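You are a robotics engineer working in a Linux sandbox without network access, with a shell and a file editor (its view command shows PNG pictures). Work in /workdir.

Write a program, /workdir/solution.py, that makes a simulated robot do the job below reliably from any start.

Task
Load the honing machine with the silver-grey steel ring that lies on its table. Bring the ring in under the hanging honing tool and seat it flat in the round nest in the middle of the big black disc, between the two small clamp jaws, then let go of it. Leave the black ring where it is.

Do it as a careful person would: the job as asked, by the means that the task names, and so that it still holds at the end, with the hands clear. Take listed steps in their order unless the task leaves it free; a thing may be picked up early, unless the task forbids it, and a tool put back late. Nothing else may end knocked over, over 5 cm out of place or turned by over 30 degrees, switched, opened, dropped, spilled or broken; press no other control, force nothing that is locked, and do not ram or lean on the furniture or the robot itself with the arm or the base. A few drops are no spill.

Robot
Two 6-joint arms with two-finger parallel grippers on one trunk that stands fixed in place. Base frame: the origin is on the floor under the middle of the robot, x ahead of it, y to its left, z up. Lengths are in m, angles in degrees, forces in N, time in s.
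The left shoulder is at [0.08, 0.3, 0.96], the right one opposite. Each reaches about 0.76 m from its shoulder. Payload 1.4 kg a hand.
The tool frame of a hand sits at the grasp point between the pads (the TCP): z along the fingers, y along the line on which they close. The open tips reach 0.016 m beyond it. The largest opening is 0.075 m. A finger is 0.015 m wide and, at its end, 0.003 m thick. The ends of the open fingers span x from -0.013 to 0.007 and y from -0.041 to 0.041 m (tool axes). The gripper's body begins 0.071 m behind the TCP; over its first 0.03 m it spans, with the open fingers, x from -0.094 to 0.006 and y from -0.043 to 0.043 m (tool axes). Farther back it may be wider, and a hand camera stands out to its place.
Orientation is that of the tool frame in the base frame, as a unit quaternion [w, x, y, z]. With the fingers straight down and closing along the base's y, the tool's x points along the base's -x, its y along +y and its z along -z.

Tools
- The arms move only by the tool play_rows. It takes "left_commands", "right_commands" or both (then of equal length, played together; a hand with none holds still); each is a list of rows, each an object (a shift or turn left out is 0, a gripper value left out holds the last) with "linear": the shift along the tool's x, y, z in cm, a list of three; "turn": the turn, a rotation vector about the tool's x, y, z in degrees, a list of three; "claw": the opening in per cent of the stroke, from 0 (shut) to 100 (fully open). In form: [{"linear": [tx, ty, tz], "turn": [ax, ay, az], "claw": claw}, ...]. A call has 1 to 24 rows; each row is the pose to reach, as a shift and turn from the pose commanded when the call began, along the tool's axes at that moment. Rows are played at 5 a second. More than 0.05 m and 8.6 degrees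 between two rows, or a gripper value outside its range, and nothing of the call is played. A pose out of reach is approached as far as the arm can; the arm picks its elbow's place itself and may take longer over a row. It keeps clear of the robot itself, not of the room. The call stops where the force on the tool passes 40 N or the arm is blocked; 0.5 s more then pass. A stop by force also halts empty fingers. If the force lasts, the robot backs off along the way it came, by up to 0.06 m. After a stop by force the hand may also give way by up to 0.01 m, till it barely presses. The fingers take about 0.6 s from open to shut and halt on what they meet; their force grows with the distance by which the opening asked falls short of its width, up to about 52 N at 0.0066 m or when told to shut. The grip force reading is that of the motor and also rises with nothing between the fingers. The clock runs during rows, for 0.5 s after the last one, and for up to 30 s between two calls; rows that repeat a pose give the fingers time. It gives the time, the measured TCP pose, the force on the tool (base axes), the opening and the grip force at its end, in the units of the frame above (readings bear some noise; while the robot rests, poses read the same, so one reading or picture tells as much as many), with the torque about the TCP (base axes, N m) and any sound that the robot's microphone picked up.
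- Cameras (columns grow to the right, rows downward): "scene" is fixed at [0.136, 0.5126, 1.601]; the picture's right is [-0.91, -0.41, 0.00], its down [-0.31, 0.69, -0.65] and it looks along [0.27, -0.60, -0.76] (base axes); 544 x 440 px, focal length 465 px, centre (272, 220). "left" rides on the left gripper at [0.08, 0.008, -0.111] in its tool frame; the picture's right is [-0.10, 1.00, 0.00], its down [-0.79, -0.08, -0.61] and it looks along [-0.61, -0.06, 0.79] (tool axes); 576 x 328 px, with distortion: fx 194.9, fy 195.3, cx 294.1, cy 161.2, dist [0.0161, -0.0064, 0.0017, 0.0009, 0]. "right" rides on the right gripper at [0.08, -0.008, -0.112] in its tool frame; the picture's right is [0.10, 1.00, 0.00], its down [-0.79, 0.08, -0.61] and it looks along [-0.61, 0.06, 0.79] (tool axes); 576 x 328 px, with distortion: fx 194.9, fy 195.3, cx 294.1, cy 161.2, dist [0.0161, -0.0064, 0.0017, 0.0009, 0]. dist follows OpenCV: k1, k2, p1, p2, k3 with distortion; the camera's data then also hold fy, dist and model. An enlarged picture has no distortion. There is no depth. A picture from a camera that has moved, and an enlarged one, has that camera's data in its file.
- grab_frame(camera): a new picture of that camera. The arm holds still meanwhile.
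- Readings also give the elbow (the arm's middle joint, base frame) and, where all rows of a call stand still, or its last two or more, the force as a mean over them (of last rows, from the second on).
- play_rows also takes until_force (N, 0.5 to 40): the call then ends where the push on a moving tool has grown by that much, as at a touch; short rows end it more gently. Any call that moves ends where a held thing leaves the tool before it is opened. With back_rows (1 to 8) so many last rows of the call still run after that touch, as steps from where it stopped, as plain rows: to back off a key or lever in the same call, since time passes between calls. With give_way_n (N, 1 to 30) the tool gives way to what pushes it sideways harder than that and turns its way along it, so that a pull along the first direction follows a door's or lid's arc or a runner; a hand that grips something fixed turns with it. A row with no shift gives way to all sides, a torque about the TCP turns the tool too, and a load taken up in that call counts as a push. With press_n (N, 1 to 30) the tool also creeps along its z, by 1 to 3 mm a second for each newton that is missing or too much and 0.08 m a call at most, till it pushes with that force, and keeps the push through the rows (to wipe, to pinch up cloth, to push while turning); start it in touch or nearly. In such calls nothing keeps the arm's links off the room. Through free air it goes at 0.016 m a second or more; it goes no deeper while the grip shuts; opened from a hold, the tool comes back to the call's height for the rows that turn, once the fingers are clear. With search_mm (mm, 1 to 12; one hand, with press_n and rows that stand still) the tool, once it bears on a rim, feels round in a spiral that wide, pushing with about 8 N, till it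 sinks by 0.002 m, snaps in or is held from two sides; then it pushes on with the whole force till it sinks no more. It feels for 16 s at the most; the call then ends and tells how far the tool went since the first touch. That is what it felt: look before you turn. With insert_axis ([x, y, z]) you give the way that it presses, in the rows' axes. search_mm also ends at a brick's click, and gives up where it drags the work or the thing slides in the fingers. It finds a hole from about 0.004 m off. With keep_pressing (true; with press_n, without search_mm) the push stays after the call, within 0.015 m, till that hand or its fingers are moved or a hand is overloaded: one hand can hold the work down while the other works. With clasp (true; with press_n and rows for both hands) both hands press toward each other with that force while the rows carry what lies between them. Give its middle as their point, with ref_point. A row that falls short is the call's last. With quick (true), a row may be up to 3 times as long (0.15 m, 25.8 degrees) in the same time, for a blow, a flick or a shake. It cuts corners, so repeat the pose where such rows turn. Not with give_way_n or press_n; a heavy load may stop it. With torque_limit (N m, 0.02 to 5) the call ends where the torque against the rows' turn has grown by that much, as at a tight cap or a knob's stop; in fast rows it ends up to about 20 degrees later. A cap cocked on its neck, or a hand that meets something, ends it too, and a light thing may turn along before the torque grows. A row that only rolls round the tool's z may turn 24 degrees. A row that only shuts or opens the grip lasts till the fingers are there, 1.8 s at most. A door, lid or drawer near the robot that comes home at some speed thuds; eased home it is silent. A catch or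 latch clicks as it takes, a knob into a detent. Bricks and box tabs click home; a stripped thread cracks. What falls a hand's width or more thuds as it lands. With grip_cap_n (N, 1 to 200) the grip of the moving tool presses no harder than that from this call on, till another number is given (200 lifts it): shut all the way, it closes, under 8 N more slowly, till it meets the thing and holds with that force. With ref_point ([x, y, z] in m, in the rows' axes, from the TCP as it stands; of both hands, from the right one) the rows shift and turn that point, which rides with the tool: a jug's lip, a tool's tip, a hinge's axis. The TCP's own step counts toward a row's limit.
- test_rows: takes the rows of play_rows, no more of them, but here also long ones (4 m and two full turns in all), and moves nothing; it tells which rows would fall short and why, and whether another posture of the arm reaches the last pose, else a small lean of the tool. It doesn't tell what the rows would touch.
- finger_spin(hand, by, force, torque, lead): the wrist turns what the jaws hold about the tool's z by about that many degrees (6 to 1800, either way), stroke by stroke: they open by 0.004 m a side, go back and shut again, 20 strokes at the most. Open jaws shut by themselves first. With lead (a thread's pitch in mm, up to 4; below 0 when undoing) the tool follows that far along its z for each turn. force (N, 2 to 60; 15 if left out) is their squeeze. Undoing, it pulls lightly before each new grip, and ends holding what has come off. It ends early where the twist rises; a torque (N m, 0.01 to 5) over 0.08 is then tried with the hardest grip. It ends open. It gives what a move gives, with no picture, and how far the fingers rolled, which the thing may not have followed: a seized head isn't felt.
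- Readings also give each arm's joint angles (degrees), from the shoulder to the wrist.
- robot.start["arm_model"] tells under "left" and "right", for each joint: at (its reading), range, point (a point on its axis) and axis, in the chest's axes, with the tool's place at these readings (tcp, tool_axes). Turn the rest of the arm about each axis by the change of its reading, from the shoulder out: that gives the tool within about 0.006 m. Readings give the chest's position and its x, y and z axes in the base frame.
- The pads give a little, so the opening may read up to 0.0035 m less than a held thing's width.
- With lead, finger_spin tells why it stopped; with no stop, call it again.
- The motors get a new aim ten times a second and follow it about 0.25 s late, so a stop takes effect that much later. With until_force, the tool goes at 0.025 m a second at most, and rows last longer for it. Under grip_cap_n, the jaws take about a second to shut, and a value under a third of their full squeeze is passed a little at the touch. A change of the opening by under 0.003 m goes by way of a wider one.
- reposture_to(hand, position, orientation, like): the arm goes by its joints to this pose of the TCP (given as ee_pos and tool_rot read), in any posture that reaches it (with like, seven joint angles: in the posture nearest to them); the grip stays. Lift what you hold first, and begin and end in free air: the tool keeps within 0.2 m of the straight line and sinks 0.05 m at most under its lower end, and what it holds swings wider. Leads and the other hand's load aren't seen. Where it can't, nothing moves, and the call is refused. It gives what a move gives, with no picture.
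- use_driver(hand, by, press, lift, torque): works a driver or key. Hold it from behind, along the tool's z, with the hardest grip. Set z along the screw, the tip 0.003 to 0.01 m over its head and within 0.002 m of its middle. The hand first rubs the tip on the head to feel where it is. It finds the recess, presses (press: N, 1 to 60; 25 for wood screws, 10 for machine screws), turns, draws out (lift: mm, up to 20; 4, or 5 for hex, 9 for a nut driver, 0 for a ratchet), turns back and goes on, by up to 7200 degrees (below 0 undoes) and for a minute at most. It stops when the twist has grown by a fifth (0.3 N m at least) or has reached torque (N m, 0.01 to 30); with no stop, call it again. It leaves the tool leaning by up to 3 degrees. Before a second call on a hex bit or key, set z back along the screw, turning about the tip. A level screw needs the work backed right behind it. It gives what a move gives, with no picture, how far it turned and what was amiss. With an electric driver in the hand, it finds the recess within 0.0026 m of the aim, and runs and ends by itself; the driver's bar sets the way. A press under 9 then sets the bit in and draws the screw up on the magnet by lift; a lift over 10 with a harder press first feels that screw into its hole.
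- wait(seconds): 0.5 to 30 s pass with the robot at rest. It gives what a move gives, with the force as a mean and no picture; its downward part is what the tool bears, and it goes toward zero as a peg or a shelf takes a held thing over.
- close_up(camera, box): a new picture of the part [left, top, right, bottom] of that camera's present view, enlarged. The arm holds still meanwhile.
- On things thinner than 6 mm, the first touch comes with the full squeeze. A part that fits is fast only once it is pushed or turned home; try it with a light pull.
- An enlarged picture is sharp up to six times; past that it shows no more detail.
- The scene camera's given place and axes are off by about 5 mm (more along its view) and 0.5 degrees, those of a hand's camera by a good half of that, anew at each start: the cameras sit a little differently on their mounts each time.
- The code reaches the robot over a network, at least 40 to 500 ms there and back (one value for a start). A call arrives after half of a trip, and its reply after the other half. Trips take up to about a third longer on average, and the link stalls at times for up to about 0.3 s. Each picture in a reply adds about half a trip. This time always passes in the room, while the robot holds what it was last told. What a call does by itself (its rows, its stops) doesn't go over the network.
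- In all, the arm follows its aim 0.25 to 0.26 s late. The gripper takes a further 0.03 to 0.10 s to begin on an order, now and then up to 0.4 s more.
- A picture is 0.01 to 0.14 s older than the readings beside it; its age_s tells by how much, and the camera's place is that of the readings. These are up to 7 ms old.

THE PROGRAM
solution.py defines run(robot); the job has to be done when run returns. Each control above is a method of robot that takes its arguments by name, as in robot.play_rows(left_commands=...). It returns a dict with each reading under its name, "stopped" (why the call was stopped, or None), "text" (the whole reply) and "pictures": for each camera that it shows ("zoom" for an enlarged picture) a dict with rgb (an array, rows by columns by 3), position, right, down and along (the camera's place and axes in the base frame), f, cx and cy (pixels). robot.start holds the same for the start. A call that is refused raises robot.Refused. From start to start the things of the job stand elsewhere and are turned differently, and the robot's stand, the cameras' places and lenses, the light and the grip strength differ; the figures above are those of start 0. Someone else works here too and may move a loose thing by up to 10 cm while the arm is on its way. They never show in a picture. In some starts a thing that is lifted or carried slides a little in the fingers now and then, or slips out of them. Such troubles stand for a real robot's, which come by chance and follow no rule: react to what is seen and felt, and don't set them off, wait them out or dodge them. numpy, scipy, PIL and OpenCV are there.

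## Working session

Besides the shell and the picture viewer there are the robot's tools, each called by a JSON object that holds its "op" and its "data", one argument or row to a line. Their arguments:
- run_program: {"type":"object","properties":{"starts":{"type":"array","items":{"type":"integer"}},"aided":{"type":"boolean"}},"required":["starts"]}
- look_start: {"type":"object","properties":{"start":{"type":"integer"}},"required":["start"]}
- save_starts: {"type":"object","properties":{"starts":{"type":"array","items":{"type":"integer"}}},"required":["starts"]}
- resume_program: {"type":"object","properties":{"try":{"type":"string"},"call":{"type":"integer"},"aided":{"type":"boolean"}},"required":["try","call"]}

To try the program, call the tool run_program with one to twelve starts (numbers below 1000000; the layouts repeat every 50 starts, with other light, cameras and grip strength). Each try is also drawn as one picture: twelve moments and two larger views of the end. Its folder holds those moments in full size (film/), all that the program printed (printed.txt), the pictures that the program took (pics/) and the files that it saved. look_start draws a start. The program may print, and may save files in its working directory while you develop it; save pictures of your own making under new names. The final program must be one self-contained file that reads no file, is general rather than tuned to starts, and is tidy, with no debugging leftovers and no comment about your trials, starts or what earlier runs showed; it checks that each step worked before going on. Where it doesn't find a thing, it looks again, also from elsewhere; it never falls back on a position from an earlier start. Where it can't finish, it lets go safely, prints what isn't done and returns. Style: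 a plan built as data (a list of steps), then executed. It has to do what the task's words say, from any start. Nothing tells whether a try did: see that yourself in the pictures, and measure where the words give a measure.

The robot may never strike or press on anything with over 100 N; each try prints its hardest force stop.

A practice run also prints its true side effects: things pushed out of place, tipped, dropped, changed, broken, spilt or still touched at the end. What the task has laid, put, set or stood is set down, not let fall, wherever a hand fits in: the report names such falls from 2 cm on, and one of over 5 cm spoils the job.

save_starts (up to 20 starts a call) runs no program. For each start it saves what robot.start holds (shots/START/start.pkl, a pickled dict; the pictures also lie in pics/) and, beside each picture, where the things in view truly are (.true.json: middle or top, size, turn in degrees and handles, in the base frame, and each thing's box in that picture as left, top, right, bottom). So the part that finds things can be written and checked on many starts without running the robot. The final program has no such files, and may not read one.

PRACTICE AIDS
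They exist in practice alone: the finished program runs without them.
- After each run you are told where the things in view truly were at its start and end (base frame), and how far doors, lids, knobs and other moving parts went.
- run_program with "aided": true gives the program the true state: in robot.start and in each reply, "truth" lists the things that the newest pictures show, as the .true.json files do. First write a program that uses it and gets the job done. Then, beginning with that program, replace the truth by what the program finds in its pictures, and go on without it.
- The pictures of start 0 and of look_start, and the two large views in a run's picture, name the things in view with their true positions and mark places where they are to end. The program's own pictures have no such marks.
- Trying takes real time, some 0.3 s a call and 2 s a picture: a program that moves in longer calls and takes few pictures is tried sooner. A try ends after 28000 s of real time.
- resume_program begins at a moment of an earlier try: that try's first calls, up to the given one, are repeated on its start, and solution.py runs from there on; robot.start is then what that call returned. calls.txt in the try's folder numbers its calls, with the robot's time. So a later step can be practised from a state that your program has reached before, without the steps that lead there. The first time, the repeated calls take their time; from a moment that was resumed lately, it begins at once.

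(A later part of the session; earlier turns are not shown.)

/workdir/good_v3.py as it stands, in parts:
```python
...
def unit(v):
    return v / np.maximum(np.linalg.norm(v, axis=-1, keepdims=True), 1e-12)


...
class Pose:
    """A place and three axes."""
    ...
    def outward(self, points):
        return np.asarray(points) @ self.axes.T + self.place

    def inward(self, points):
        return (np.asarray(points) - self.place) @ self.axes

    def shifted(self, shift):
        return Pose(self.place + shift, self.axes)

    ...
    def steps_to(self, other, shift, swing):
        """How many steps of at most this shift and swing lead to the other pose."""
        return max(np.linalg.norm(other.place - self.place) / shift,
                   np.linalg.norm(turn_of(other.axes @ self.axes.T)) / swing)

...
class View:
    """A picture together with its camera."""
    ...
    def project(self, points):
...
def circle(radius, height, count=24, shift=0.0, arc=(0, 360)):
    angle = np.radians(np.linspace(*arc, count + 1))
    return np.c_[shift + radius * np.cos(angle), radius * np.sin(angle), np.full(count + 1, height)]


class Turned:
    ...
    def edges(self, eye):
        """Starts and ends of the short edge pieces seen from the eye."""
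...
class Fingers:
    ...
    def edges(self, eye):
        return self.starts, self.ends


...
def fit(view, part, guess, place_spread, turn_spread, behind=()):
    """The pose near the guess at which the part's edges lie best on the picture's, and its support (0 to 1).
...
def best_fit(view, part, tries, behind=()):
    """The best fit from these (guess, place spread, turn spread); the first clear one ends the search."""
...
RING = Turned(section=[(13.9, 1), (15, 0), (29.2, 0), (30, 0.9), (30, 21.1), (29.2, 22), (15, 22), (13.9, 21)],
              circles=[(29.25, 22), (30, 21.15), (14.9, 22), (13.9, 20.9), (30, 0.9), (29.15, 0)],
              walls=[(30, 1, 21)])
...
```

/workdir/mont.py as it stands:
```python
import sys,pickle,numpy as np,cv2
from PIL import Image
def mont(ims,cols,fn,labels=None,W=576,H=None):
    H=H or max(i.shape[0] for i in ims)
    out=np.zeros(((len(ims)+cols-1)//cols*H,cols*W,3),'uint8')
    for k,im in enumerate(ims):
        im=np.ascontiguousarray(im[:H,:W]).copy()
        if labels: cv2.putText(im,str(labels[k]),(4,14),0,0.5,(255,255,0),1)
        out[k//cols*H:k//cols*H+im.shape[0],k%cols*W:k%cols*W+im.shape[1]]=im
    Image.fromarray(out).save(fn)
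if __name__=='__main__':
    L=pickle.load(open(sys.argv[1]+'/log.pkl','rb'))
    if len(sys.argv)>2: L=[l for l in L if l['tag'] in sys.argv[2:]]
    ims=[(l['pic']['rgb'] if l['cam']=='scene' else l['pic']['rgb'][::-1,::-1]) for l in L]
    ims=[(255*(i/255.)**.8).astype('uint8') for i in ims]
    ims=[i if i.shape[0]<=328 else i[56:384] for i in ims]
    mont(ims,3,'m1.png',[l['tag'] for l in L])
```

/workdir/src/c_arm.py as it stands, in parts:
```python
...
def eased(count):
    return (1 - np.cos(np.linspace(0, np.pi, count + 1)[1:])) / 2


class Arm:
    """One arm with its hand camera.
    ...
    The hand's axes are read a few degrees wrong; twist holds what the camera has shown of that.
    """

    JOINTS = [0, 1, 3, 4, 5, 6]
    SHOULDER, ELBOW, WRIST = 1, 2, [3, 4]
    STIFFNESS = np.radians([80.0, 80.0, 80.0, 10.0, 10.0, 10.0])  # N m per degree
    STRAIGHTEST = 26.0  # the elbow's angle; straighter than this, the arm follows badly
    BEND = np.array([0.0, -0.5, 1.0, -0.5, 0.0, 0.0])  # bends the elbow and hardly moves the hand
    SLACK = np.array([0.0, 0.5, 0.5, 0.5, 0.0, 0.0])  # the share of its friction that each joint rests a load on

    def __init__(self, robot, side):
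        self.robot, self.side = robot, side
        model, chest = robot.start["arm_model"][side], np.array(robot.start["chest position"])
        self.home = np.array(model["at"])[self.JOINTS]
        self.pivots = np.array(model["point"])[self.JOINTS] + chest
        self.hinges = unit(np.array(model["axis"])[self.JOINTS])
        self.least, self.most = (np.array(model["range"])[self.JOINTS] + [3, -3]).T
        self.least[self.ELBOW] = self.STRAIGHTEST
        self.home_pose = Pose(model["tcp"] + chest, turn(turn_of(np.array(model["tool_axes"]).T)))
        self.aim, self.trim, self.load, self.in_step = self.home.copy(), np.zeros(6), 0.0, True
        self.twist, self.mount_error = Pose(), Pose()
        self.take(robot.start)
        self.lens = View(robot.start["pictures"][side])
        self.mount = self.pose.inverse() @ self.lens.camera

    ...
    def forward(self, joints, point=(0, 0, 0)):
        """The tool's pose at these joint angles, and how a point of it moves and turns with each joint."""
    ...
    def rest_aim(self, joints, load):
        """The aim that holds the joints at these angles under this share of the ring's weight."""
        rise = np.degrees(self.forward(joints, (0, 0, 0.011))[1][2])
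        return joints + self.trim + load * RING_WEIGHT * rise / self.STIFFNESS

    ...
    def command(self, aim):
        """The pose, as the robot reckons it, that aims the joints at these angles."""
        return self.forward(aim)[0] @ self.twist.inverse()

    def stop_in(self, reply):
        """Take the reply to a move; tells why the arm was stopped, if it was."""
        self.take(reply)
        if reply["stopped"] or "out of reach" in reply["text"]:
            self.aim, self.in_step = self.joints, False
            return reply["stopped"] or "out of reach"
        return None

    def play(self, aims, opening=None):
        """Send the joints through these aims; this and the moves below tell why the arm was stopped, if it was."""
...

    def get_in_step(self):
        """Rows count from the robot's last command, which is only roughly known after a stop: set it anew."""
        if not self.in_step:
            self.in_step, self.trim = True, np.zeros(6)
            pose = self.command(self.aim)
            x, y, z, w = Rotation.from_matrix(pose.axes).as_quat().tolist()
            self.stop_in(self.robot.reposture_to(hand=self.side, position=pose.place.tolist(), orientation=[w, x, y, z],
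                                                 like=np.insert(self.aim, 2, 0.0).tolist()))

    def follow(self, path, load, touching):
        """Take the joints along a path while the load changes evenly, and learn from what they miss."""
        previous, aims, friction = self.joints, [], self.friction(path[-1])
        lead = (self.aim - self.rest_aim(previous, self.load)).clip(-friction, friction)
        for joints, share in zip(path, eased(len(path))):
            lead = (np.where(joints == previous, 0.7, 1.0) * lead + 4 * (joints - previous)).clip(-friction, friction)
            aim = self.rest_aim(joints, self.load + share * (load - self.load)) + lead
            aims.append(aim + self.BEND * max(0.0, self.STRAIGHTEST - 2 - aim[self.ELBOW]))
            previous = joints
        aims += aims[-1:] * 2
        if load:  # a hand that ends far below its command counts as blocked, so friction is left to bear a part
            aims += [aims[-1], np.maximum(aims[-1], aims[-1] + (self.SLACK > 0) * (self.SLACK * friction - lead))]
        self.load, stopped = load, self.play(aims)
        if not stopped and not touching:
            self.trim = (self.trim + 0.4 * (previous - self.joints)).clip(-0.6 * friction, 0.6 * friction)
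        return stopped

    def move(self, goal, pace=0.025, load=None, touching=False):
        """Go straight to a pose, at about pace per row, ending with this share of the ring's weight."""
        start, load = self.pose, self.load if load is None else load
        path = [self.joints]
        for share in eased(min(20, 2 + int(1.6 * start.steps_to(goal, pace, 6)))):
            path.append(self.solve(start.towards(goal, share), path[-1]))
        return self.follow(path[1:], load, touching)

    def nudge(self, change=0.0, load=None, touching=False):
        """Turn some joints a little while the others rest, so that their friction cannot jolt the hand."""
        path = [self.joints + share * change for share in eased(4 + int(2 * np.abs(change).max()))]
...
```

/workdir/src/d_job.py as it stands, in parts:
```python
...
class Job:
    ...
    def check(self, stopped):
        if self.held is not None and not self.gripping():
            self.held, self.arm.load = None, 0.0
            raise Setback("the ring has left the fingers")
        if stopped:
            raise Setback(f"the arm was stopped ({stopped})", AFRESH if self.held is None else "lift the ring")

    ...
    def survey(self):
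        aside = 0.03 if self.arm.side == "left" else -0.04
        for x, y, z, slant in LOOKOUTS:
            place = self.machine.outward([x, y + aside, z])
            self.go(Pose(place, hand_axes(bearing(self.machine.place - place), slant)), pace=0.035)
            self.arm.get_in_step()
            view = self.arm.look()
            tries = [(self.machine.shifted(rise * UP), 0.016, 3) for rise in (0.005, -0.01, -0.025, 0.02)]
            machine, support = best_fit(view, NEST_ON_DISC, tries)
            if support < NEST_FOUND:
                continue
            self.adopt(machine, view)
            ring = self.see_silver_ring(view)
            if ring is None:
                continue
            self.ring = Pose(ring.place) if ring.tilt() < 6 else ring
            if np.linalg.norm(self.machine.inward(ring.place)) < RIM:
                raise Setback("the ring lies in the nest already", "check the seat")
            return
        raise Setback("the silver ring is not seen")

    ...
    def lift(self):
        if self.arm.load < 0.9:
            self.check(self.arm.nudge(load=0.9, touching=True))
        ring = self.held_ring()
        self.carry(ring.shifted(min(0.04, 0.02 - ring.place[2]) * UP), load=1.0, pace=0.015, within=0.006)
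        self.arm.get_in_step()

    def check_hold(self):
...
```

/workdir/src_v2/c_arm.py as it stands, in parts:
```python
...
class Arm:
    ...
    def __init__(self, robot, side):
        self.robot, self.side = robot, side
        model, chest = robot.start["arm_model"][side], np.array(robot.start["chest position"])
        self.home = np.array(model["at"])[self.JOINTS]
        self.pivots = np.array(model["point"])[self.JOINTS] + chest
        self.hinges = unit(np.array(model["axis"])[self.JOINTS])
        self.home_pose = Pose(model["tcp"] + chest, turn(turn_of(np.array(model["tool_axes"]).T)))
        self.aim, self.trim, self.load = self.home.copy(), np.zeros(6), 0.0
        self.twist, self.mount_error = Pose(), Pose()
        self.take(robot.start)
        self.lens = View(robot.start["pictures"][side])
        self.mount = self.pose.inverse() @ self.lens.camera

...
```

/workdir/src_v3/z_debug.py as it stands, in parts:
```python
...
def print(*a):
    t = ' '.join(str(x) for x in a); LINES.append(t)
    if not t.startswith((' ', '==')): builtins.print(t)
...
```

```bash
cd /workdir && cat > t24.py <<'E'
import pickle,numpy as np,types
np.set_printoptions(precision=2,suppress=True,linewidth=220)
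import good_v3 as S
st=pickle.load(open('shots/0/start.pkl','rb'))
arm=S.Arm(types.SimpleNamespace(start=st),'left')
D=pickle.load(open('runs/033_start90/exp.pkl','rb'))
r=[(d['aim']-arm.rest_aim(d['q'],1.0))/arm.friction(d['q']) for d in D['data'] if d['kind']=='reposture']
print(np.mean(r,0),np.std(r,0)); print(D['data'][0]['r']['text'][:200])
t=[b['r']['t']-a['r']['t'] for a,b in zip(D['data'],D['data'][1:]) if b['kind']=='reposture']; print(np.percentile(t,[0,50,100]))
E
python3 t24.py; python3 - <<'E'
def sub(f,a,b):
    s=open(f).read(); assert s.count(a)==1,(f,a,s.count(a)); open(f,'w').write(s.replace(a,b))
A='/workdir/src/c_arm.py'
s=open(A).read()
a=s.index('    def get_in_step(self):'); b=s.index('    def move(self, goal')
s=s[:a]+'''    def get_in_step(self):
        """Rows count from the robot's last command, which is only roughly known after a stop: set it anew."""
        if self.in_step:
            return None
        pose = self.command(self.aim)
        x, y, z, w = Rotation.from_matrix(pose.axes).as_quat().tolist()
        reply = self.robot.reposture_to(hand=self.side, position=pose.place.tolist(), orientation=[w, x, y, z],
                                        like=np.insert(self.aim, 2, 0.0).tolist())
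        self.in_step = True
        return self.stop_in(reply)

    def follow(self, path, load, touching):
        """Take the joints along a path while the load changes evenly, and learn from what they miss.

        A loaded hand hangs so far below its command that the robot may report a block where it has in fact
        arrived. It is then raised again, and later moves end with friction bearing a part of the load.
        """
        previous, aims, friction = self.joints, [], self.friction(path[-1])
        lead = (self.aim - self.rest_aim(previous, self.load)).clip(-friction, friction)
        for joints, share in zip(path, eased(len(path))):
            lead = (np.where(joints == previous, 0.7, 1.0) * lead + 4 * (joints - previous)).clip(-friction, friction)
            aim = self.rest_aim(joints, self.load + share * (load - self.load)) + lead
            aims.append(aim + self.BEND * max(0.0, self.STRAIGHTEST - 2 - aim[self.ELBOW]))
            previous = joints
        aims += aims[-1:] * 2
        if load and self.hangs_low:
            aims += [aims[-1], aims[-1] + self.SAGGING * (0.7 * friction - lead).clip(0)]
        self.load, stopped = load, self.play(aims)
        if load and "blocked" in (stopped or "") and self.pose.steps_to(self.forward(path[-1])[0], 0.04, 8) < 1:
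            self.hangs_low, self.aim = True, self.rest_aim(path[-1], load) - self.SAGGING * friction
            return self.get_in_step()
        if self.in_step and not touching:
            self.trim = (self.trim + 0.4 * (path[-1] - self.joints)).clip(-0.6 * friction, 0.6 * friction)
        return stopped

'''+s[b:]
open(A,'w').write(s)
sub(A,'''    SLACK = np.array([0.0, 0.5, 0.5, 0.5, 0.0, 0.0])  # the share of its friction that each joint rests a load on
''','''    SAGGING = np.array([0, 1, 1, 1, 0, 0])  # the joints that bear a load
''')
sub(A,'''        self.aim, self.trim, self.load, self.in_step = self.home.copy(), np.zeros(6), 0.0, True
''','''        self.aim, self.trim, self.load = self.home.copy(), np.zeros(6), 0.0
        self.in_step, self.hangs_low = True, False
''')
J='/workdir/src/d_job.py'
sub(J,'''within=0.006)
        self.arm.get_in_step()
''','''within=0.006)
        self.check(self.arm.get_in_step())
''')
sub(J,'''            self.arm.get_in_step()
''','''            self.check(self.arm.get_in_step())
''')
E
./build.sh && awk 'length>120{print FILENAME": "FNR}' src/[a-d]*.py
```

```text
[ 0.06 -1.7  -1.37 -0.32  0.65  0.11] [0.38 0.41 0.38 0.68 0.4  0.26]
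t: 31.0
left_ee_pos: [0.4613, 0.0459, 1.0226]
left_tool_rot: [0.582, 0.05, 0.808, -0.073]
left_wrist_force: [0.1, 0.0, -7.1]
left_torque: [-0.06, -0.12, 0.0]
left_grip_width: 0.0596
left_gripper_force
[0.9 1.  1.3]
```

{"op": "run_program", "data": {
  "starts": [40,90,140,190,240,290],
  "aided": true
}}

```text
start 40: the program ran to its end; ended at 54 s after 31 calls; force stops 0; side effects: none; picture: runs/034_start40/film.png
truly, at the start (base frame, m): raw ring middle [0.455, 0.015, 0.871], turned -23.0 degrees; honing nest top [0.68, 0.07, 0.89], turned -90.0 degrees; master ring middle [0.477, 0.187, 0.871], turned -90.0 degrees; clamp jaw middle [0.68, 0.139, 0.909], slid to -0.0 (shut 0.0, open 0.022); clamp jaw middle [0.68, 0.001, 0.909], slid to -0.0 (shut 0.0, open 0.022)
truly, at the end (base frame, m): raw ring middle [0.679, 0.072, 0.901], turned -23.0 degrees; honing nest top [0.68, 0.07, 0.89], turned -90.0 degrees; master ring middle [0.477, 0.187, 0.871], turned -90.0 degrees; clamp jaw middle [0.68, 0.139, 0.909], slid to -0.0 (shut 0.0, open 0.022); clamp jaw middle [0.68, 0.001, 0.909], slid to -0.0 (shut 0.0, open 0.022); honing mandrel middle [0.68, 0.07, 1.196], turned to 0.0 degrees (shut 0.0, open 360.0)
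truly, parts that move: clamp jaw slides from 0 (shut) to 22 (open) mm: -0 at the start, -0 to -0 on the way, -0 at the end; honing mandrel turns from 0 (shut) to 360 (open) degrees: 0 at the start, 0 to 0 on the way, 0 at the end
Done: the ring lies flat in the nest.

start 90: the program ran to its end; ended at 73 s after 38 calls; force stops 0; side effects: none; picture: runs/034_start90/film.png
truly, at the start (base frame, m): raw ring middle [0.455, 0.015, 0.871], turned -23.0 degrees; honing nest top [0.68, 0.07, 0.89], turned -90.0 degrees; master ring middle [0.477, 0.187, 0.871], turned -90.0 degrees; clamp jaw middle [0.68, 0.139, 0.909], slid to -0.0 (shut 0.0, open 0.022); clamp jaw middle [0.68, 0.001, 0.909], slid to -0.0 (shut 0.0, open 0.022)
truly, at the end (base frame, m): raw ring middle [0.679, 0.071, 0.901], turned -14.0 degrees; honing nest top [0.68, 0.07, 0.89], turned -90.0 degrees; master ring middle [0.477, 0.187, 0.871], turned -90.0 degrees; clamp jaw middle [0.68, 0.139, 0.909], slid to -0.0 (shut 0.0, open 0.022); clamp jaw middle [0.68, 0.001, 0.909], slid to -0.0 (shut 0.0, open 0.022); honing mandrel middle [0.68, 0.07, 1.196], turned to 0.0 degrees (shut 0.0, open 360.0)
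truly, parts that move: clamp jaw slides from 0 (shut) to 22 (open) mm: -0 at the start, -0 to -0 on the way, -0 at the end; honing mandrel turns from 0 (shut) to 360 (open) degrees: 0 at the start, 0 to 0 on the way, 0 at the end
line up with the ring: the ring is no longer where it was
Done: the ring lies flat in the nest.

start 140: the program ran to its end; ended at 59 s after 32 calls; force stops 0; side effects: none; picture: runs/034_start140/film.png
truly, at the start (base frame, m): raw ring middle [0.455, 0.015, 0.871], turned -23.0 degrees; honing nest top [0.68, 0.07, 0.89], turned -90.0 degrees; master ring middle [0.477, 0.187, 0.871], turned -90.0 degrees; clamp jaw middle [0.68, 0.139, 0.909], slid to -0.0 (shut 0.0, open 0.022); clamp jaw middle [0.68, 0.001, 0.909], slid to -0.0 (shut 0.0, open 0.022)
truly, at the end (base frame, m): raw ring middle [0.679, 0.072, 0.901], turned -14.0 degrees; honing nest top [0.68, 0.07, 0.89], turned -90.0 degrees; master ring middle [0.477, 0.187, 0.871], turned -90.0 degrees; clamp jaw middle [0.68, 0.139, 0.909], slid to -0.0 (shut 0.0, open 0.022); clamp jaw middle [0.68, 0.001, 0.909], slid to -0.0 (shut 0.0, open 0.022); honing mandrel middle [0.68, 0.07, 1.196], turned to 0.0 degrees (shut 0.0, open 360.0)
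truly, parts that move: clamp jaw slides from 0 (shut) to 22 (open) mm: -0 at the start, -0 to -0 on the way, -0 at the end; honing mandrel turns from 0 (shut) to 360 (open) degrees: 0 at the start, 0 to 0 on the way, 0 at the end
Done: the ring lies flat in the nest.

start 190: the program ran to its end; ended at 54 s after 29 calls; force stops 0; side effects: none; picture: runs/034_start190/film.png
truly, at the start (base frame, m): raw ring middle [0.455, 0.015, 0.871], turned -23.0 degrees; honing nest top [0.68, 0.07, 0.89], turned -90.0 degrees; master ring middle [0.477, 0.187, 0.871], turned -90.0 degrees; clamp jaw middle [0.68, 0.139, 0.909], slid to -0.0 (shut 0.0, open 0.022); clamp jaw middle [0.68, 0.001, 0.909], slid to -0.0 (shut 0.0, open 0.022)
truly, at the end (base frame, m): raw ring middle [0.679, 0.072, 0.901], turned -15.0 degrees; honing nest top [0.68, 0.07, 0.89], turned -90.0 degrees; master ring middle [0.477, 0.187, 0.871], turned -90.0 degrees; clamp jaw middle [0.68, 0.139, 0.909], slid to -0.0 (shut 0.0, open 0.022); clamp jaw middle [0.68, 0.001, 0.909], slid to -0.0 (shut 0.0, open 0.022); honing mandrel middle [0.68, 0.07, 1.196], turned to 0.0 degrees (shut 0.0, open 360.0)
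truly, parts that move: clamp jaw slides from 0 (shut) to 22 (open) mm: -0 at the start, -0 to -0 on the way, -0 at the end; honing mandrel turns from 0 (shut) to 360 (open) degrees: 0 at the start, 0 to 0 on the way, 0 at the end
Done: the ring lies flat in the nest.

start 240: the program ran to its end; ended at 73 s after 36 calls; force stops 0; side effects: none; picture: runs/034_start240/film.png
truly, at the start (base frame, m): raw ring middle [0.455, 0.015, 0.871], turned -23.0 degrees; honing nest top [0.68, 0.07, 0.89], turned -90.0 degrees; master ring middle [0.477, 0.187, 0.871], turned -90.0 degrees; clamp jaw middle [0.68, 0.139, 0.909], slid to -0.0 (shut 0.0, open 0.022); clamp jaw middle [0.68, 0.001, 0.909], slid to -0.0 (shut 0.0, open 0.022)
truly, at the end (base frame, m): raw ring middle [0.679, 0.071, 0.901], turned -15.0 degrees; honing nest top [0.68, 0.07, 0.89], turned -90.0 degrees; master ring middle [0.477, 0.187, 0.871], turned -90.0 degrees; clamp jaw middle [0.68, 0.139, 0.909], slid to -0.0 (shut 0.0, open 0.022); clamp jaw middle [0.68, 0.001, 0.909], slid to -0.0 (shut 0.0, open 0.022); honing mandrel middle [0.68, 0.07, 1.196], turned to 0.0 degrees (shut 0.0, open 360.0)
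truly, parts that move: clamp jaw slides from 0 (shut) to 22 (open) mm: -0 at the start, -0 to -0 on the way, -0 at the end; honing mandrel turns from 0 (shut) to 360 (open) degrees: 0 at the start, 0 to 0 on the way, 0 at the end
Done: the ring lies flat in the nest.

start 290: the program ran to its end; ended at 63 s after 35 calls; force stops 0; side effects: none; picture: runs/034_start290/film.png
truly, at the start (base frame, m): raw ring middle [0.455, 0.015, 0.871], turned -23.0 degrees; honing nest top [0.68, 0.07, 0.89], turned -90.0 degrees; master ring middle [0.477, 0.187, 0.871], turned -90.0 degrees; clamp jaw middle [0.68, 0.139, 0.909], slid to -0.0 (shut 0.0, open 0.022); clamp jaw middle [0.68, 0.001, 0.909], slid to -0.0 (shut 0.0, open 0.022)
truly, at the end (base frame, m): raw ring middle [0.68, 0.07, 0.901], turned -15.0 degrees; honing nest top [0.68, 0.07, 0.89], turned -90.0 degrees; master ring middle [0.477, 0.187, 0.871], turned -90.0 degrees; clamp jaw middle [0.68, 0.139, 0.909], slid to -0.0 (shut 0.0, open 0.022); clamp jaw middle [0.68, 0.001, 0.909], slid to -0.0 (shut 0.0, open 0.022); honing mandrel middle [0.68, 0.07, 1.196], turned to 0.0 degrees (shut 0.0, open 360.0)
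truly, parts that move: clamp jaw slides from 0 (shut) to 22 (open) mm: -0 at the start, -0 to -0 on the way, -0 at the end; honing mandrel turns from 0 (shut) to 360 (open) degrees: 0 at the start, 0 to 0 on the way, 0 at the end
Done: the ring lies flat in the nest.
```

```bash
cd /workdir && for s in 40 90 140 190 240 290; do echo "#### $s"; sed -n '/== bring the ring before/,/== let go/p' runs/034_start$s/debug.txt | grep -v "fit \|held tip" | sed 's/the commanded pose is now the measured one//; s/  */ /g; s/hand \[.*\] ask/ask/' | cut -c1-200; done; echo; sed -n '/== look over/,/== grip the/p' runs/034_start90/debug.txt | sed 's/  */ /g' | cut -c1-220
```

```text
#### 40
== bring the ring before the nest t 24.4 call 16
 #17 t28.6 miss [ 0.2 -0. 1. ] ask [-9. 9. -9. 1.3 -9. -8.9] got [-9. 9. -9. 0.9 -9. -8.9] lag [-0.1 0.8 -0.4 0.7 -0.2 -0.5] elb 104.2 w 59.1 L1.0 TRUE ring [-96. -15. 18.] tilt 3
 SEEN ring [-96.5 -15.5 17.8] tilt [1.3 0.7] tip [ 1.8 0.1 11. ] [-0. 64. 0.] TRUE ring [-96. -15. 18.] tilt 3
== bring the ring under the tool t 28.6 call 18
 #19 t33.8 miss [ 0.7 -0. 1.2] ask [-7.3 9. -9. 5.3 -7. -3.9] got [-7.3 9. -9. 5.1 -7.1 -3.7] lag [-0.1 0.8 -0.3 0.6 -0.2 -0.7] elb 80.5 w 59.1 L1.0 TRUE ring [ 1. -2. 19.] tilt 3
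== centre the ring over the nest t 33.8 call 19
 SEEN ring [ 1. -2.2 18.2] tilt [-0.3 1.8] tip [ 1.9 0.2 11.3] [-0. 64. 0.] TRUE ring [ 1. -2. 19.] tilt 3
 #21 t37.0 miss [ 1.4 -1.2 2.2] ask [0. 0. 0. 0.8 0.5 0. ] got [ 0.1 0. -0.2 0.5 0.5 0. ] lag [-0. 0.1 0.3 0.8 0.4 -0.3] elb 80.3 w 59.1 L1.0 TRUE ring [ 0. 0. 17.] tilt 3
 SEEN ring [ 0.2 -0.2 16.9] tilt [-0. 1.3] tip [ 1.6 0.2 11.2] [-0. 64. 0.] TRUE ring [ 0. 0. 17.] tilt 3
== lower the ring into the nest t 37.0 call 22
 #23 t39.8 miss [-0.4 0.3 1.4] ask [0. 1.7 0. 0. 0. 0. ] got [ 0. 1.5 0.3 -0.3 0. -0.1] lag [ 0. 1.1 -0.1 0.4 0.1 -0.1] elb 80.6 w 59.1 L1.0 TRUE ring [-1. 1. 2.] tilt 3
 SEEN ring [-0.7 0.8 1.8] tilt [1.3 0.6] tip [ 1.4 0.1 10.9] [-0. 64.1 0. ] TRUE ring [-1. 1. 2.] tilt 3
 #25 t41.9 miss [-0.1 -0.9 -2. ] ask [0. 0. 0. 0. 0. 0.] got [ 0.1 0.2 -0.1 0.2 -0.1 -0.3] lag [-0.1 -0. 0.2 -0.1 0.2 0.1] elb 80.5 w 59.1 L0.0 TRUE ring [-1. 1. 1.] tilt 2
== let go t 41.9 call 25
#### 90
== bring the ring before the nest t 39.1 call 22
 #23 t43.6 miss [ 0.1 -1.9 2. ] ask [-9. 9. -9. 9. -4.6 -1.8] got [-9. 9. -9. 8.8 -4.9 -2. ] lag [-0.2 0.9 -0.6 1.1 0. -0.2] elb 103.6 w 59.5 L1.0 TRUE ring [-96. -12. 21.] tilt 1
 SEEN ring [-96.3 -12.9 21.1] tilt [1.6 1.2] tip [ 3.4 0.2 12.1] [-0. 64.1 0. ] TRUE ring [-96. -12. 21.] tilt 1
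== bring the ring under the tool t 43.6 call 24
 #25 t49.0 miss [-0.1 -0.2 1.6] ask [-6.5 9. -9. 2.4 -5.9 -4.4] got [-6.5 9. -9. 2.3 -5.8 -4.4] lag [-0.2 1. -0.5 0.9 -0.3 -0.3] elb 81.2 w 59.5 L1.0 TRUE ring [ 1. -2. 19.] tilt 2
== centre the ring over the nest t 49.0 call 25
 SEEN ring [ 1.6 -1.9 19.2] tilt [-2.3 1.8] tip [ 3.2 0.4 12.1] [-0. 63.2 0. ] TRUE ring [ 1. -2. 19.] tilt 2
 STOPPED stopped in row 8 (left hand): the arm was blocked; | 
 #28 t53.5 miss [ 0.3 -0.9 0.4] ask [0. 0. 0. 1.1 0.3 0. ] got [ 0.1 0. -0.1 1.1 0.5 0. ] lag [-0.1 -0.8 -0.4 -0.2 -0.1 0. ] elb 81.1 w 59.4 L1.0 TRUE ring [-2. 1. 14.] tilt 1
 SEEN ring [-1.3 0.5 13.9] tilt [0.5 0.8] tip [ 3.2 0.2 12.1] [-0. 65. 0.] TRUE ring [-2. 1. 14.] tilt 1
== lower the ring into the nest t 53.5 call 29
 #30 t56.7 miss [ 0.4 -0.9 -0.5] ask [0. 1.5 0. 0. 0. 0. ] got [ 0.1 1.6 0. -0.3 0. 0.1] lag [-0.1 0.7 0.2 1. 0.1 -0.1] elb 81.1 w 59.4 L1.0 TRUE ring [-1. 1. 1.] tilt 2
 SEEN ring [-1.4 0.9 1.1] tilt [1.3 0.4] tip [ 2.7 0.4 11.7] [-0. 64.6 0. ] TRUE ring [-1. 1. 1.] tilt 2
 #32 t59.2 miss [-0.2 0.3 -2. ] ask [0. 0. 0. 0. 0. 0.] got [-0.1 0.2 0.1 0. -0.1 0.2] lag [ 0.1 -0. -0.1 0.4 0.2 -0.2] elb 81.2 w 59.4 L0.0 TRUE ring [-1. 1. 1.] tilt 1
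== let go t 59.2 call 32
#### 140
== bring the ring before the nest t 26.2 call 16
 #17 t30.6 miss [ 0.7 -1.1 0.7] ask [-9. 9. -9. 8.8 -4.6 -1.4] got [-9. 9. -9. 8. -5. -1.5] lag [-0.2 0.8 -0.9 1.5 0.1 -0.1] elb 104.6 w 59.7 L1.0 TRUE ring [-98. -12. 21.] tilt 1
 SEEN ring [-97.5 -14.2 20.6] tilt [0.6 0.5] tip [ 3. 0.1 10.8] [-0. 63.7 0. ] TRUE ring [-98. -12. 21.] tilt 1
== bring the ring under the tool t 30.6 call 18
 #19 t35.5 miss [1.1 1. 0.7] ask [-7.2 9. -9. 4. -6.7 -3.5] got [-7.3 9. -9. 4.1 -6.6 -3.4] lag [-0.1 0.7 -0.3 0.7 -0.3 -0.3] elb 80.9 w 59.7 L1.0 TRUE ring [ 2. 0. 18.] tilt 2
== centre the ring over the nest t 35.5 call 19
 SEEN ring [ 1.9 0.2 17.7] tilt [-1.3 1.6] tip [ 3. 0.1 11.2] [-0. 63.6 0. ] TRUE ring [ 2. 0. 18.] tilt 2
 STOPPED stopped in row 7 (left hand): the arm was blocked; | 
 #22 t39.5 miss [ 0.2 -1.3 2.2] ask [ 0. 0. 0. 1. -0.4 0. ] got [ 0.2 -0.1 -0.1 0.8 -0.2 -0.2] lag [-0.1 -0.8 -0.4 -0.1 -0. 0.3] elb 80.8 w 59.7 L1.0 TRUE ring [-1. 1. 14.] tilt 2
 SEEN ring [-1. 0.7 14.1] tilt [0.3 0.9] tip [ 2.6 -0.1 10.8] [-0. 64.5 0. ] TRUE ring [-1. 1. 14.] tilt 2
== lower the ring into the nest t 39.5 call 23
 #24 t42.7 miss [-0. 0.1 1. ] ask [0. 1.5 0. 0. 0. 0. ] got [ 0. 1.3 0.2 -0.3 0.1 0.1] lag [0.1 1. 0. 1. 0. 0. ] elb 81.0 w 59.7 L1.0 TRUE ring [-1. 1. 1.] tilt 2
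 SEEN ring [-1.3 1. 1.6] tilt [0.8 0.7] tip [ 2.6 0.1 11.3] [-0. 64.1 0. ] TRUE ring [-1. 1. 1.] tilt 2
 #26 t45.0 miss [-0.2 -0.5 -2.7] ask [0. 0. 0. 0. 0. 0.] got [ 0. 0.2 0.1 -0.1 -0.1 0.1] lag [ 0.1 -0. -0.1 0.5 0.2 -0. ] elb 81.1 w 59.7 L0.0 TRUE ring [-1. 1. 1.] tilt 2
== let go t 45.0 call 26
#### 190
== bring the ring before the nest t 25.4 call 16
 #17 t29.8 miss [-0.6 -0. 2.4] ask [-9. 9. -9. 7.9 -4.5 -1.7] got [-9. 9. -9. 7.7 -4.8 -2. ] lag [-0.2 1. -0.8 0.9 0. -0.1] elb 105.1 w 59.3 L1.0 TRUE ring [-98. -10. 22.] tilt 1
 SEEN ring [-98. -12.1 22.3] tilt [0.8 0.1] tip [ 1.5 -0.1 10.9] [-0. 63.9 0. ] TRUE ring [-98. -10. 22.] tilt 1
== bring the ring under the tool t 29.8 call 18
 #19 t34.6 miss [-0.5 0.6 2.6] ask [-7.2 9. -9. 5.4 -7. -2.9] got [-7.1 9. -9. 5.2 -6.5 -2.8] lag [-0.3 1.2 -0.8 1. -0.7 -0.4] elb 80.9 w 59.5 L1.0 TRUE ring [-1. 1. 14.] tilt 2
== centre the ring over the nest t 34.6 call 19
 SEEN ring [ 0. 0.7 14.4] tilt [-1.8 1.7] tip [ 1.8 -0.2 16.5] [-0. 62.6 0. ] TRUE ring [-1. 1. 14.] tilt 2
== lower the ring into the nest t 34.6 call 20
 #21 t38.3 miss [ 0.3 -0.6 2.2] ask [0. 1.5 0. 0. 0. 0. ] got [ 0. 1.4 0. -0.2 0. 0.1] lag [-0.1 1.1 -0.3 0.6 -0.1 -0.1] elb 80.9 w 59.5 L1.0 TRUE ring [-1. 1. 1.] tilt 2
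 SEEN ring [-1.6 1.3 0.9] tilt [1.6 0.9] tip [ 1.7 -0.2 17.1] [-0. 64.6 0. ] TRUE ring [-1. 1. 1.] tilt 2
 #23 t40.6 miss [-0.5 -0.2 -1.7] ask [0. 0. 0. 0. 0. 0.] got [ 0. 0.1 0. 0.2 -0.2 -0.1] lag [-0.1 0.2 -0.3 0.2 0.2 0.1] elb 80.9 w 59.5 L0.0 TRUE ring [-1. 1. 1.] tilt 1
== let go t 40.6 call 23
#### 240
== bring the ring before the nest t 30.1 call 16
 #17 t34.9 miss [0.5 0.4 1.4] ask [-9. 9. -9. 8.8 -4.7 -1.9] got [-9. 9. -9. 8.3 -5. -2.2] lag [-0.1 0.9 -0.8 1.1 -0.1 -0.1] elb 104.8 w 59.6 L1.0 TRUE ring [-99. -11. 21.] tilt 1
 SEEN ring [-98.1 -12.8 20.6] tilt [0.4 0.2] tip [ 1.8 0.3 11.1] [-0. 63.4 0. ] TRUE ring [-99. -11. 21.] tilt 1
== bring the ring under the tool t 34.9 call 18
 #19 t41.1 miss [-0.2 0.3 0.9] ask [-7.2 9. -9. 4.2 -7. -3.2] got [-7.3 9. -9. 3.7 -7.2 -3. ] lag [-0.1 1.1 -1. 1.2 -0.1 -0.5] elb 81.5 w 59.6 L1.0 TRUE ring [-1. 0. 12.] tilt 2
== centre the ring over the nest t 41.1 call 19
 SEEN ring [ 0.1 -0.7 12.6] tilt [-0.9 1.8] tip [ 2.2 0.2 16.9] [-0. 63.9 0. ] TRUE ring [-1. 0. 12.] tilt 2
 STOPPED stopped in row 7 (left hand): the arm was blocked; | 
 #22 t45.7 miss [ 1.3 -2.5 -3.7] ask [ 0. -0.7 0. 0.4 0. 0. ] got [ 0.2 -0.2 -0.2 0.3 -0.1 -0.1] lag [-0.2 -1.2 -0.5 -0.2 0.3 0.1] elb 81.3 w 59.6 L1.0 TRUE ring [-1. 0. 13.] tilt 2
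 SEEN ring [-1.4 -1.5 13.7] tilt [1.2 1.4] tip [ 2.1 -0.7 15.2] [-0. 65.9 0. ] TRUE ring [-1. 0. 14.] tilt 2
 #24 t49.1 miss [ 0.1 -0.2 -0.3] ask [0. 0. 0. 0. 0.6 0. ] got [ 0. 0.1 0.1 -0.2 0.7 0. ] lag [ 0. 0.6 -0.1 0.9 0.4 -0. ] elb 81.4 w 59.6 L1.0 TRUE ring [ 0. 2. 15.] tilt 2
 SEEN ring [-0.1 1.9 15.3] tilt [1. 1.1] tip [ 2.4 -0.4 17. ] [-0. 66.1 0. ] TRUE ring [ 0. 2. 15.] tilt 2
 #26 t52.4 miss [-0.4 0.6 0.4] ask [ 0. 0. 0. 0. -0.6 0. ] got [ 0. -0.1 0. 0.2 -0.5 0. ] lag [ 0. 0.8 0. 0.5 -0.3 -0. ] elb 81.4 w 59.6 L1.0 TRUE ring [-1. 1. 15.] tilt 2
 SEEN ring [-1. 0.8 14.5] tilt [1.1 1.2] tip [ 2.5 -0. 17.2] [-0. 66.1 0. ] TRUE ring [-1. 1. 14.] tilt 2
== lower the ring into the nest t 52.4 call 27
 #28 t56.1 miss [0.8 0.9 2. ] ask [0. 1.5 0. 0. 0. 0. ] got [-0.1 1.4 0.1 -0.5 0. 0.1] lag [ 0.1 1.1 -0.1 1.2 0. -0.1] elb 81.5 w 59.6 L1.0 TRUE ring [-1. 1. 1.] tilt 2
 SEEN ring [-0.3 0.4 2. ] tilt [2.2 0.9] tip [ 1.6 0.6 15.9] [-0. 66.1 0. ] TRUE ring [-1. 1. 1.] tilt 2
 #30 t58.7 miss [-0.2 -0.8 -1.7] ask [0. 0. 0. 0. 0. 0.] got [ 0. 0.1 0. 0.1 -0.1 0. ] lag [ 0.1 0.3 -0.2 0.3 0.2 -0. ] elb 81.5 w 59.6 L0.0 TRUE ring [-1. 1. 1.] tilt 2
== let go t 58.7 call 30
#### 290
== bring the ring before the nest t 26.4 call 16
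 #17 t30.8 miss [-0.3 0. 2.5] ask [-9. 9. -9. 8.7 -4.5 -1.7] got [-9. 9. -9. 8.5 -4.6 -2. ] lag [-0.3 0.9 -0.7 0.9 -0.2 -0.1] elb 104.2 w 59.5 L1.0 TRUE ring [-96. -11. 22.] tilt 1
 SEEN ring [-97.7 -12.5 22. ] tilt [ 0.7 -0. ] tip [ 2.8 -0.6 10.8] [-0. 63.5 0. ] TRUE ring [-96. -11. 22.] tilt 1
== bring the ring under the tool t 30.8 call 18
 #19 t36.0 miss [-0.4 1.4 1.4] ask [-7.2 9. -9. 3.4 -7. -3.2] got [-7.2 9. -9. 3.2 -6.8 -3.3] lag [-0.3 1. -0.8 0.9 -0.5 -0.1] elb 81.3 w 59.5 L1.0 TRUE ring [ 2. 1. 19.] tilt 3
== centre the ring over the nest t 36.0 call 19
 SEEN ring [ 1.4 1.3 18.5] tilt [-1.4 1.4] tip [ 2.3 -0.4 10.9] [-0. 63.3 0. ] TRUE ring [ 2. 1. 19.] tilt 3
 STOPPED stopped in row 7 (left hand): the arm was blocked; | 
 #22 t40.1 miss [0.6 1.1 1.2] ask [ 0. 0. 0. 0.7 -0.6 0. ] got [-0.1 0. 0. 0.4 -0.8 -0.2] lag [ 0. -0.8 -0.7 0. 0.2 0.3] elb 81.3 w 59.3 L1.0 TRUE ring [ 0. 1. 15.] tilt 2
 SEEN ring [-0. 1.1 14.8] tilt [0.2 1.2] tip [ 2. -0.2 11.3] [-0. 64.4 0. ] TRUE ring [ 0. 1. 15.] tilt 2
 STOPPED stopped in row 8 (left hand): the arm was blocked; | 
 #25 t44.3 miss [-0.1 0.4 -0.3] ask [ 0. 0. 0. 0. -0.4 0. ] got [ 0. 0. 0. 0. -0.4 0. ] lag [-0.1 -0.8 -0.7 -0.3 0. 0.1] elb 81.3 w 59.3 L1.0 TRUE ring [ 0. 0. 14.] tilt 3
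 SEEN ring [-0.5 -0.4 14.8] tilt [1.4 1.2] tip [ 1.7 -0.3 10.4] [-0. 65.5 0. ] TRUE ring [ 0. 0. 15.] tilt 3
== lower the ring into the nest t 44.3 call 26
 #27 t47.7 miss [ 0.8 -0.1 1.4] ask [0. 1.5 0. 0. 0. 0. ] got [ 0. 1.6 -0.2 -0.2 0.1 0.1] lag [-0.1 0.8 0.3 0.9 -0.1 0. ] elb 81.1 w 59.3 L1.0 TRUE ring [0. 0. 2.] tilt 3
 SEEN ring [-0.4 -0.3 1.8] tilt [2.4 0.8] tip [ 1.4 -0.3 10.9] [-0. 65.4 0. ] TRUE ring [0. 0. 2.] tilt 3
 #29 t49.9 miss [-0.8 -0.8 -2.6] ask [0. 0. 0. 0. 0. 0.] got [ 0. 0.1 0. 0.4 -0.2 0.1] lag [-0.1 0.1 -0.1 0. 0.2 -0. ] elb 81.1 w 59.3 L0.0 TRUE ring [0. 0. 2.] tilt 3
== let go t 49.9 call 29

== look over the table t 7.4 call 4
 #5 t10.8 miss [0.1 0.3 0.3] hand [-279.8 30.2 100.3] [-6.1 38.1 -0.1] ask [ 9. -9. 9. -9. 9. 9.] got [ 9. -9. 9. -9. 9. 9.] lag [ 0.3 -0.7 0.4 -0.5 0.3 0.4] elb 104.6 w 74.9 L0.0 TRUE ring [-225. -55. -30.] tilt 0
 fit NEST_ON_DISC sup 0.66 moved [ 12.8 -29.5 44.7] turned [-2.5 -6.1 1.8] in-machine [ 12.8 -29.5 49.7]
 fit RING sup 0.69 moved [ 5.8 0.6 -1.7] turned [-0.5 0.6 0. ] in-machine [-200.2 124.6 -31.7]
 fit RING sup 0.67 moved [ 1.8 -0.2 0.9] turned [0.4 0.9 0. ] in-machine [-230.2 -46.2 -29.1]
 fit RING sup 0.26 moved [ 0.6 -0.6 0.8] turned [0.3 0.4 0. ] in-machine [-225.4 211.4 -29.2]
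 brightness 34 white 184 at [-200.2 124.6 -31.7]
 brightness 104 white 184 at [-230.2 -46.2 -29.1]
 brightness 34 white 184 at [-200.2 124.6 -31.7]
 brightness 104 white 184 at [-230.2 -46.2 -29.1]
 fit RING sup 0.64 moved [ 3.1 -1.6 -1.2] turned [-0.6 -2.4 -0. ] in-machine [-227.2 -47.8 -30.3]
 brightness 127 white 215 at [-227.2 -47.8 -30.3]
== line up with the ring t 10.8 call 7
 #8 t15.8 miss [-1.4 -0.7 -2.4] hand [-257. -38.4 61. ] [-18. 62.6 0. ] ask [ 9. 4.5 9. -9. 9. -9. ] got [ 9. 4.6 9. -9. 9. -9. ] lag [ 0.2 0.7 0.2 -0.7 0.4 -0.4] elb 126.1 w 74.9 L0.0 TRUE ring [-225. -55. -30.] tilt 0
 fit RING sup 0.43 moved [-0.9 -0.8 9.3] turned [-0.4 -2.3 0. ] in-machine [-228.1 -48.6 -21. ]
 fit RING sup 0.43 moved [-0.7 -0.9 9.2] turned [-0.4 -2.4 0. ] in-machine [-227.9 -48.7 -21.1]
line up with the ring: the ring is no longer where it was
== free the hand t 15.8 call 9
 #10 t19.5 miss [-0.4 -0.3 0.1] hand [-316.7 -19.2 85.1] [-18.1 62.8 0. ] ask [ 6.1 -9. 7.5 8. 5.5 2.9] got [ 6.1 -9. 7.8 7.6 5.3 2.7] lag [ 0.3 -0.4 0.1 0.8 0.5 0.5] elb 133.9 w 74.9 L0.0 TRUE ring [-225. -55. -30.] til
== look over the table t 19.5 call 10
 #11 t22.5 miss [-0.2 0.1 -2.7] hand [-280.1 30.2 97.3] [-6.2 37.6 0.4] ask [-9. 9. -9. 9. -9. 9.] got [-9. 9. -9. 9. -9. 9.] lag [-0.2 0.6 -0.8 0.5 -0.4 0.6] elb 102.8 w 74.9 L0.0 TRUE ring [-225. -55. -30.] tilt 0
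 fit NEST_ON_DISC sup 0.69 moved [-0.5 1.9 -4.9] turned [-0.7 0.4 0.4] in-machine [-0.5 1.9 0.1]
 fit RING sup 0.70 moved [ 5.7 1.8 -2.2] turned [-1.1 -0.6 0. ] in-machine [-200.3 123.8 -32.2]
 fit RING sup 0.68 moved [ 2. -0.1 0.7] turned [0. 1. 0.] in-machine [-230. -48.1 -29.3]
 fit RING sup 0.26 moved [ 2.6 -4.2 -2.7] turned [1. 1.2 0. ] in-machine [-223.4 201.8 -32.7]
 fit RING sup 0.44 moved [-0.4 -0.5 2.6] turned [-2. -1.3 0. ] in-machine [-90.4 -84.5 -15.4]
 fit RING sup 0.34 moved [ 0.3 -3.1 0.6] turned [-0.8 -1.6 0. ] in-machine [-81.7 106.9 -17.4]
 fit RING sup 0.38 moved [ 3.2 1.2 -0.6] turned [ 1.2 -0.9 0. ] in-machine [-82.8 -30.8 -18.6]
 brightness 33 white 180 at [-200.3 123.8 -32.2]
 brightness 100 white 180 at [-230. -48.1 -29.3]
 brightness 33 white 180 at [-200.3 123.8 -32.2]
 brightness 100 white 180 at [-230. -48.1 -29.3]
 fit RING sup 0.64 moved [ 1.9 -0.6 -0.3] turned [-0.3 -2.2 0. ] in-machine [-228.1 -48.7 -29.6]
 brightness 115 white 181 at [-228.1 -48.7 -29.6]
== line up with the ring t 22.5 call 13
 #14 t27.4 miss [ 1.1 -0.3 -0.3] hand [-255.7 -40.5 63.7] [-17.7 63. 0. ] ask [ 6.9 2.9 9. -9. 3.7 -9. ] got [ 6.9 3.2 9. -9. 3.8 -9. ] lag [ 0.2 0.3 0.5 -0.6 0.2 -0.3] elb 125.3 w 74.9 L0.0 TRUE ring [-225. -55. -30.] t
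 fit RING sup 0.60 moved [-10.1 3.5 10.2] turned [ 0. -1.4 0. ] in-machine [-238.1 -45.2 -19.5]
 fit RING sup 0.60 moved [-10.1 3.5 10.2] turned [ 0.1 -1.4 0. ] in-machine [-238.2 -45.2 -19.5]
 #16 t29.6 miss [0.1 0.8 1.2] hand [-242.1 -43.5 43. ] [-17.8 64.5 -0.1] ask [-0.2 1.8 2.4 -5.7 -0. -0.8] got [-0.2 1.7 2.4 -5.9 0.1 -0.8] lag [-0.2 0.6 0.3 -0.4 0. -0.3] elb 127.7 w 74.9 L0.0 TRUE ring [-225. -55. -30.]
 fit RING sup 0.57 moved [0. 2.3 0.5] turned [0.1 0. 0. ] in-machine [-228.1 -46.5 -29.1]
 fit RING sup 0.57 moved [0. 2.3 0.5] turned [0.1 0. 0. ] in-machine [-228.1 -46.5 -29.1]
 grip [-17.9 64.3 0. ] [-226.4 -49.4 -18.1] ring [-228.1 -48.7 -29.6] [-1.4 -0.2] TRUE ring [-225. -55. -30.] tilt 0
== grip the ring t 29.6 call 17
```

```bash
cd /workdir && cat > t25.py <<'E'
import pickle,numpy as np,cv2
np.set_printoptions(precision=1,suppress=True,linewidth=220)
import good_v3 as S
from mont import mont
L=pickle.load(open('runs/034_start90/log.pkl','rb'))
ims=[]
for l in L:
    if not l['tag'].startswith('line up'): continue
    v=S.View(l['pic']); f=l['fits'][0]; v.camera=S.Pose(*f['camera']); g=S.Pose(*f['guess']); p=S.Pose(*f['pose'])
    im=l['pic']['rgb'].copy()
    for pose,c in ((g,(255,255,0)),(p,(255,0,0))):
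        a,b=S.RING.edges(pose.inward(v.camera.place))
        for q in v.project(pose.outward((a+b)/2)): cv2.circle(im,tuple(int(x) for x in q),1,c,-1)
    ims.append(im[::-1,::-1])
    for sp,ts in ((.006,2),(.012,4),(.003,2)):
        r,s=S.fit(v,S.RING,p,sp,ts); print(sp,'%.2f'%s,1000*(r.place-g.place))
mont(ims,3,'m1.png')
E
python3 t25.py
```

```text
0.006 0.60 [-12.    2.6  12.2]
0.012 0.60 [-12.    2.6  12.2]
0.003 0.60 [-11.8   2.6  12.2]
0.006 0.60 [-10.1   3.5  10.2]
0.012 0.60 [-10.1   3.5  10.2]
0.003 0.60 [-10.1   3.5  10.2]
0.006 0.57 [0.  2.3 0.5]
0.012 0.57 [-0.   2.3  0.5]
0.003 0.57 [-0.   2.3  0.5]
```

View /workdir/m1.png

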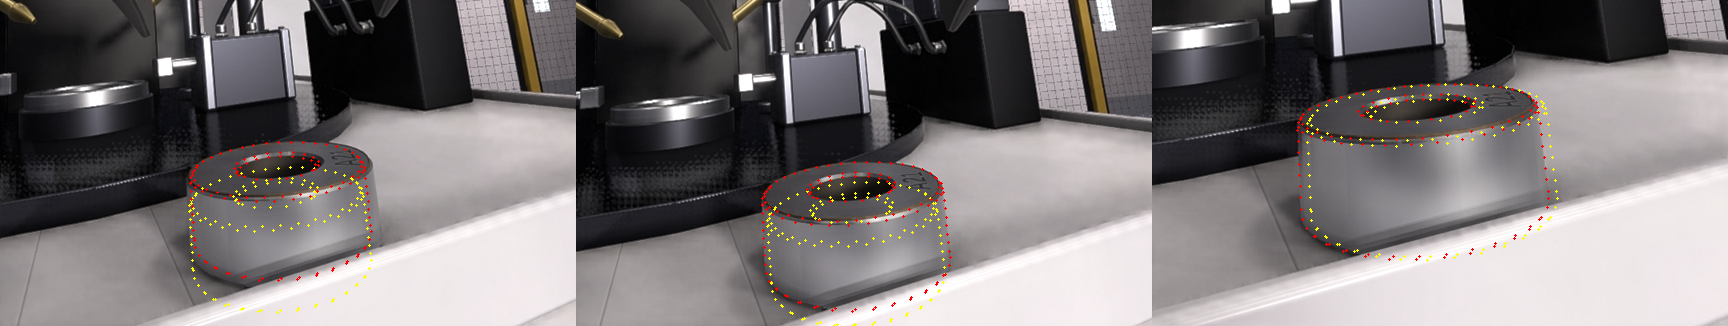

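```bash
cd /workdir && cat > t26.py <<'E'
import pickle,numpy as np,glob,sys,collections
np.set_printoptions(precision=1,suppress=True,linewidth=220)
import good_v3 as S
rng=np.random.default_rng(int(sys.argv[1]))
def again(v,part,best,tries,behind):
    if best[1]<0.55:
        a=S.fit(v,part,best[0],*tries[0][1:],behind)
        if a[1]>best[1]+0.05: return a
    return best
res=collections.defaultdict(list)
ds=sorted(glob.glob('runs/02[4-6]_start*')+glob.glob('runs/034*'))[int(sys.argv[1])::2]
for d in ds:
    try: L=pickle.load(open(d+'/log.pkl','rb'))
    except: continue
    seen=set()
    for l in L:
        tag=l['tag'][:12]
        if tag in seen or tag not in('line up with','bring the ri'): continue
        seen.add(tag)
        name='RING' if tag[0]=='l' else 'NEST'; part=getattr(S,name)
        fs=[f for f in l['fits'] if f['name']==name]
        if not fs: continue
        f=max(fs,key=lambda f:f['sup'])
        if f['sup']<0.55: continue
        v=S.View(l['pic']); v.camera=S.Pose(*f['camera']); p=S.Pose(*f['pose'])
        behind=[(S.RING if r else S.NEST,S.Pose(a,b)) for r,a,b in f['behind']]
        for dist in (0.012,0.018,0.018,0.024,0.06):
            off=S.unit(rng.normal(size=3)*([1,1,1] if dist<.05 else [.3,1,.1]))*dist; g=S.Pose(p.place+off,S.Pose(*f['guess']).axes)
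            if name=='RING': tries=[(g,.006,2),(g,.012,4)]
            else: tries=[(g,.007,2.05)]+[(g.shifted(r*S.UP),.011,2) for r in (0,.012,-.012)]
            b=S.best_fit(v,part,tries,behind); a=again(v,part,b,tries,behind)
            res[name,dist].append([(np.linalg.norm(x[0].place-p.place)<0.004,x[1]) for x in (b,a)])
pickle.dump(dict(res),open(f'cap{sys.argv[1]}.pkl','wb'))
E
export OMP_NUM_THREADS=1 OPENBLAS_NUM_THREADS=1; (python3 t26.py 0 & python3 t26.py 1; wait); python3 - <<'E'
import pickle,numpy as np
A=[pickle.load(open(f'/workdir/cap{i}.pkl','rb')) for i in (0,1)]
for k in A[0]:
    r=np.array(A[0][k]+A[1][k]); thr=0.44 if k[0]=='RING' else 0.54
    print(k,len(r),*[f"| right {int(((r[:,j,0]>0)&(r[:,j,1]>thr)).sum())} false {np.sort(r[:,j,1][(r[:,j,0]==0)&(r[:,j,1]>thr)]).round(2)} maxfalse {r[:,j,1][r[:,j,0]==0].max(initial=0):.2f}" for j in (0,1)])
E
```

```text
('RING', 0.012) 28 | right 28 false [] maxfalse 0.00 | right 28 false [] maxfalse 0.00
('RING', 0.018) 56 | right 52 false [] maxfalse 0.41 | right 52 false [] maxfalse 0.41
('RING', 0.024) 28 | right 17 false [0.48 0.49 0.51] maxfalse 0.51 | right 18 false [0.48 0.49 0.51] maxfalse 0.51
('RING', 0.06) 28 | right 0 false [0.55] maxfalse 0.55 | right 0 false [0.55] maxfalse 0.55
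('NEST', 0.012) 29 | right 29 false [] maxfalse 0.00 | right 29 false [] maxfalse 0.00
('NEST', 0.018) 58 | right 56 false [] maxfalse 0.47 | right 57 false [] maxfalse 0.47
('NEST', 0.024) 29 | right 26 false [] maxfalse 0.52 | right 28 false [] maxfalse 0.52
('NEST', 0.06) 29 | right 0 false [] maxfalse 0.52 | right 0 false [] maxfalse 0.52
```

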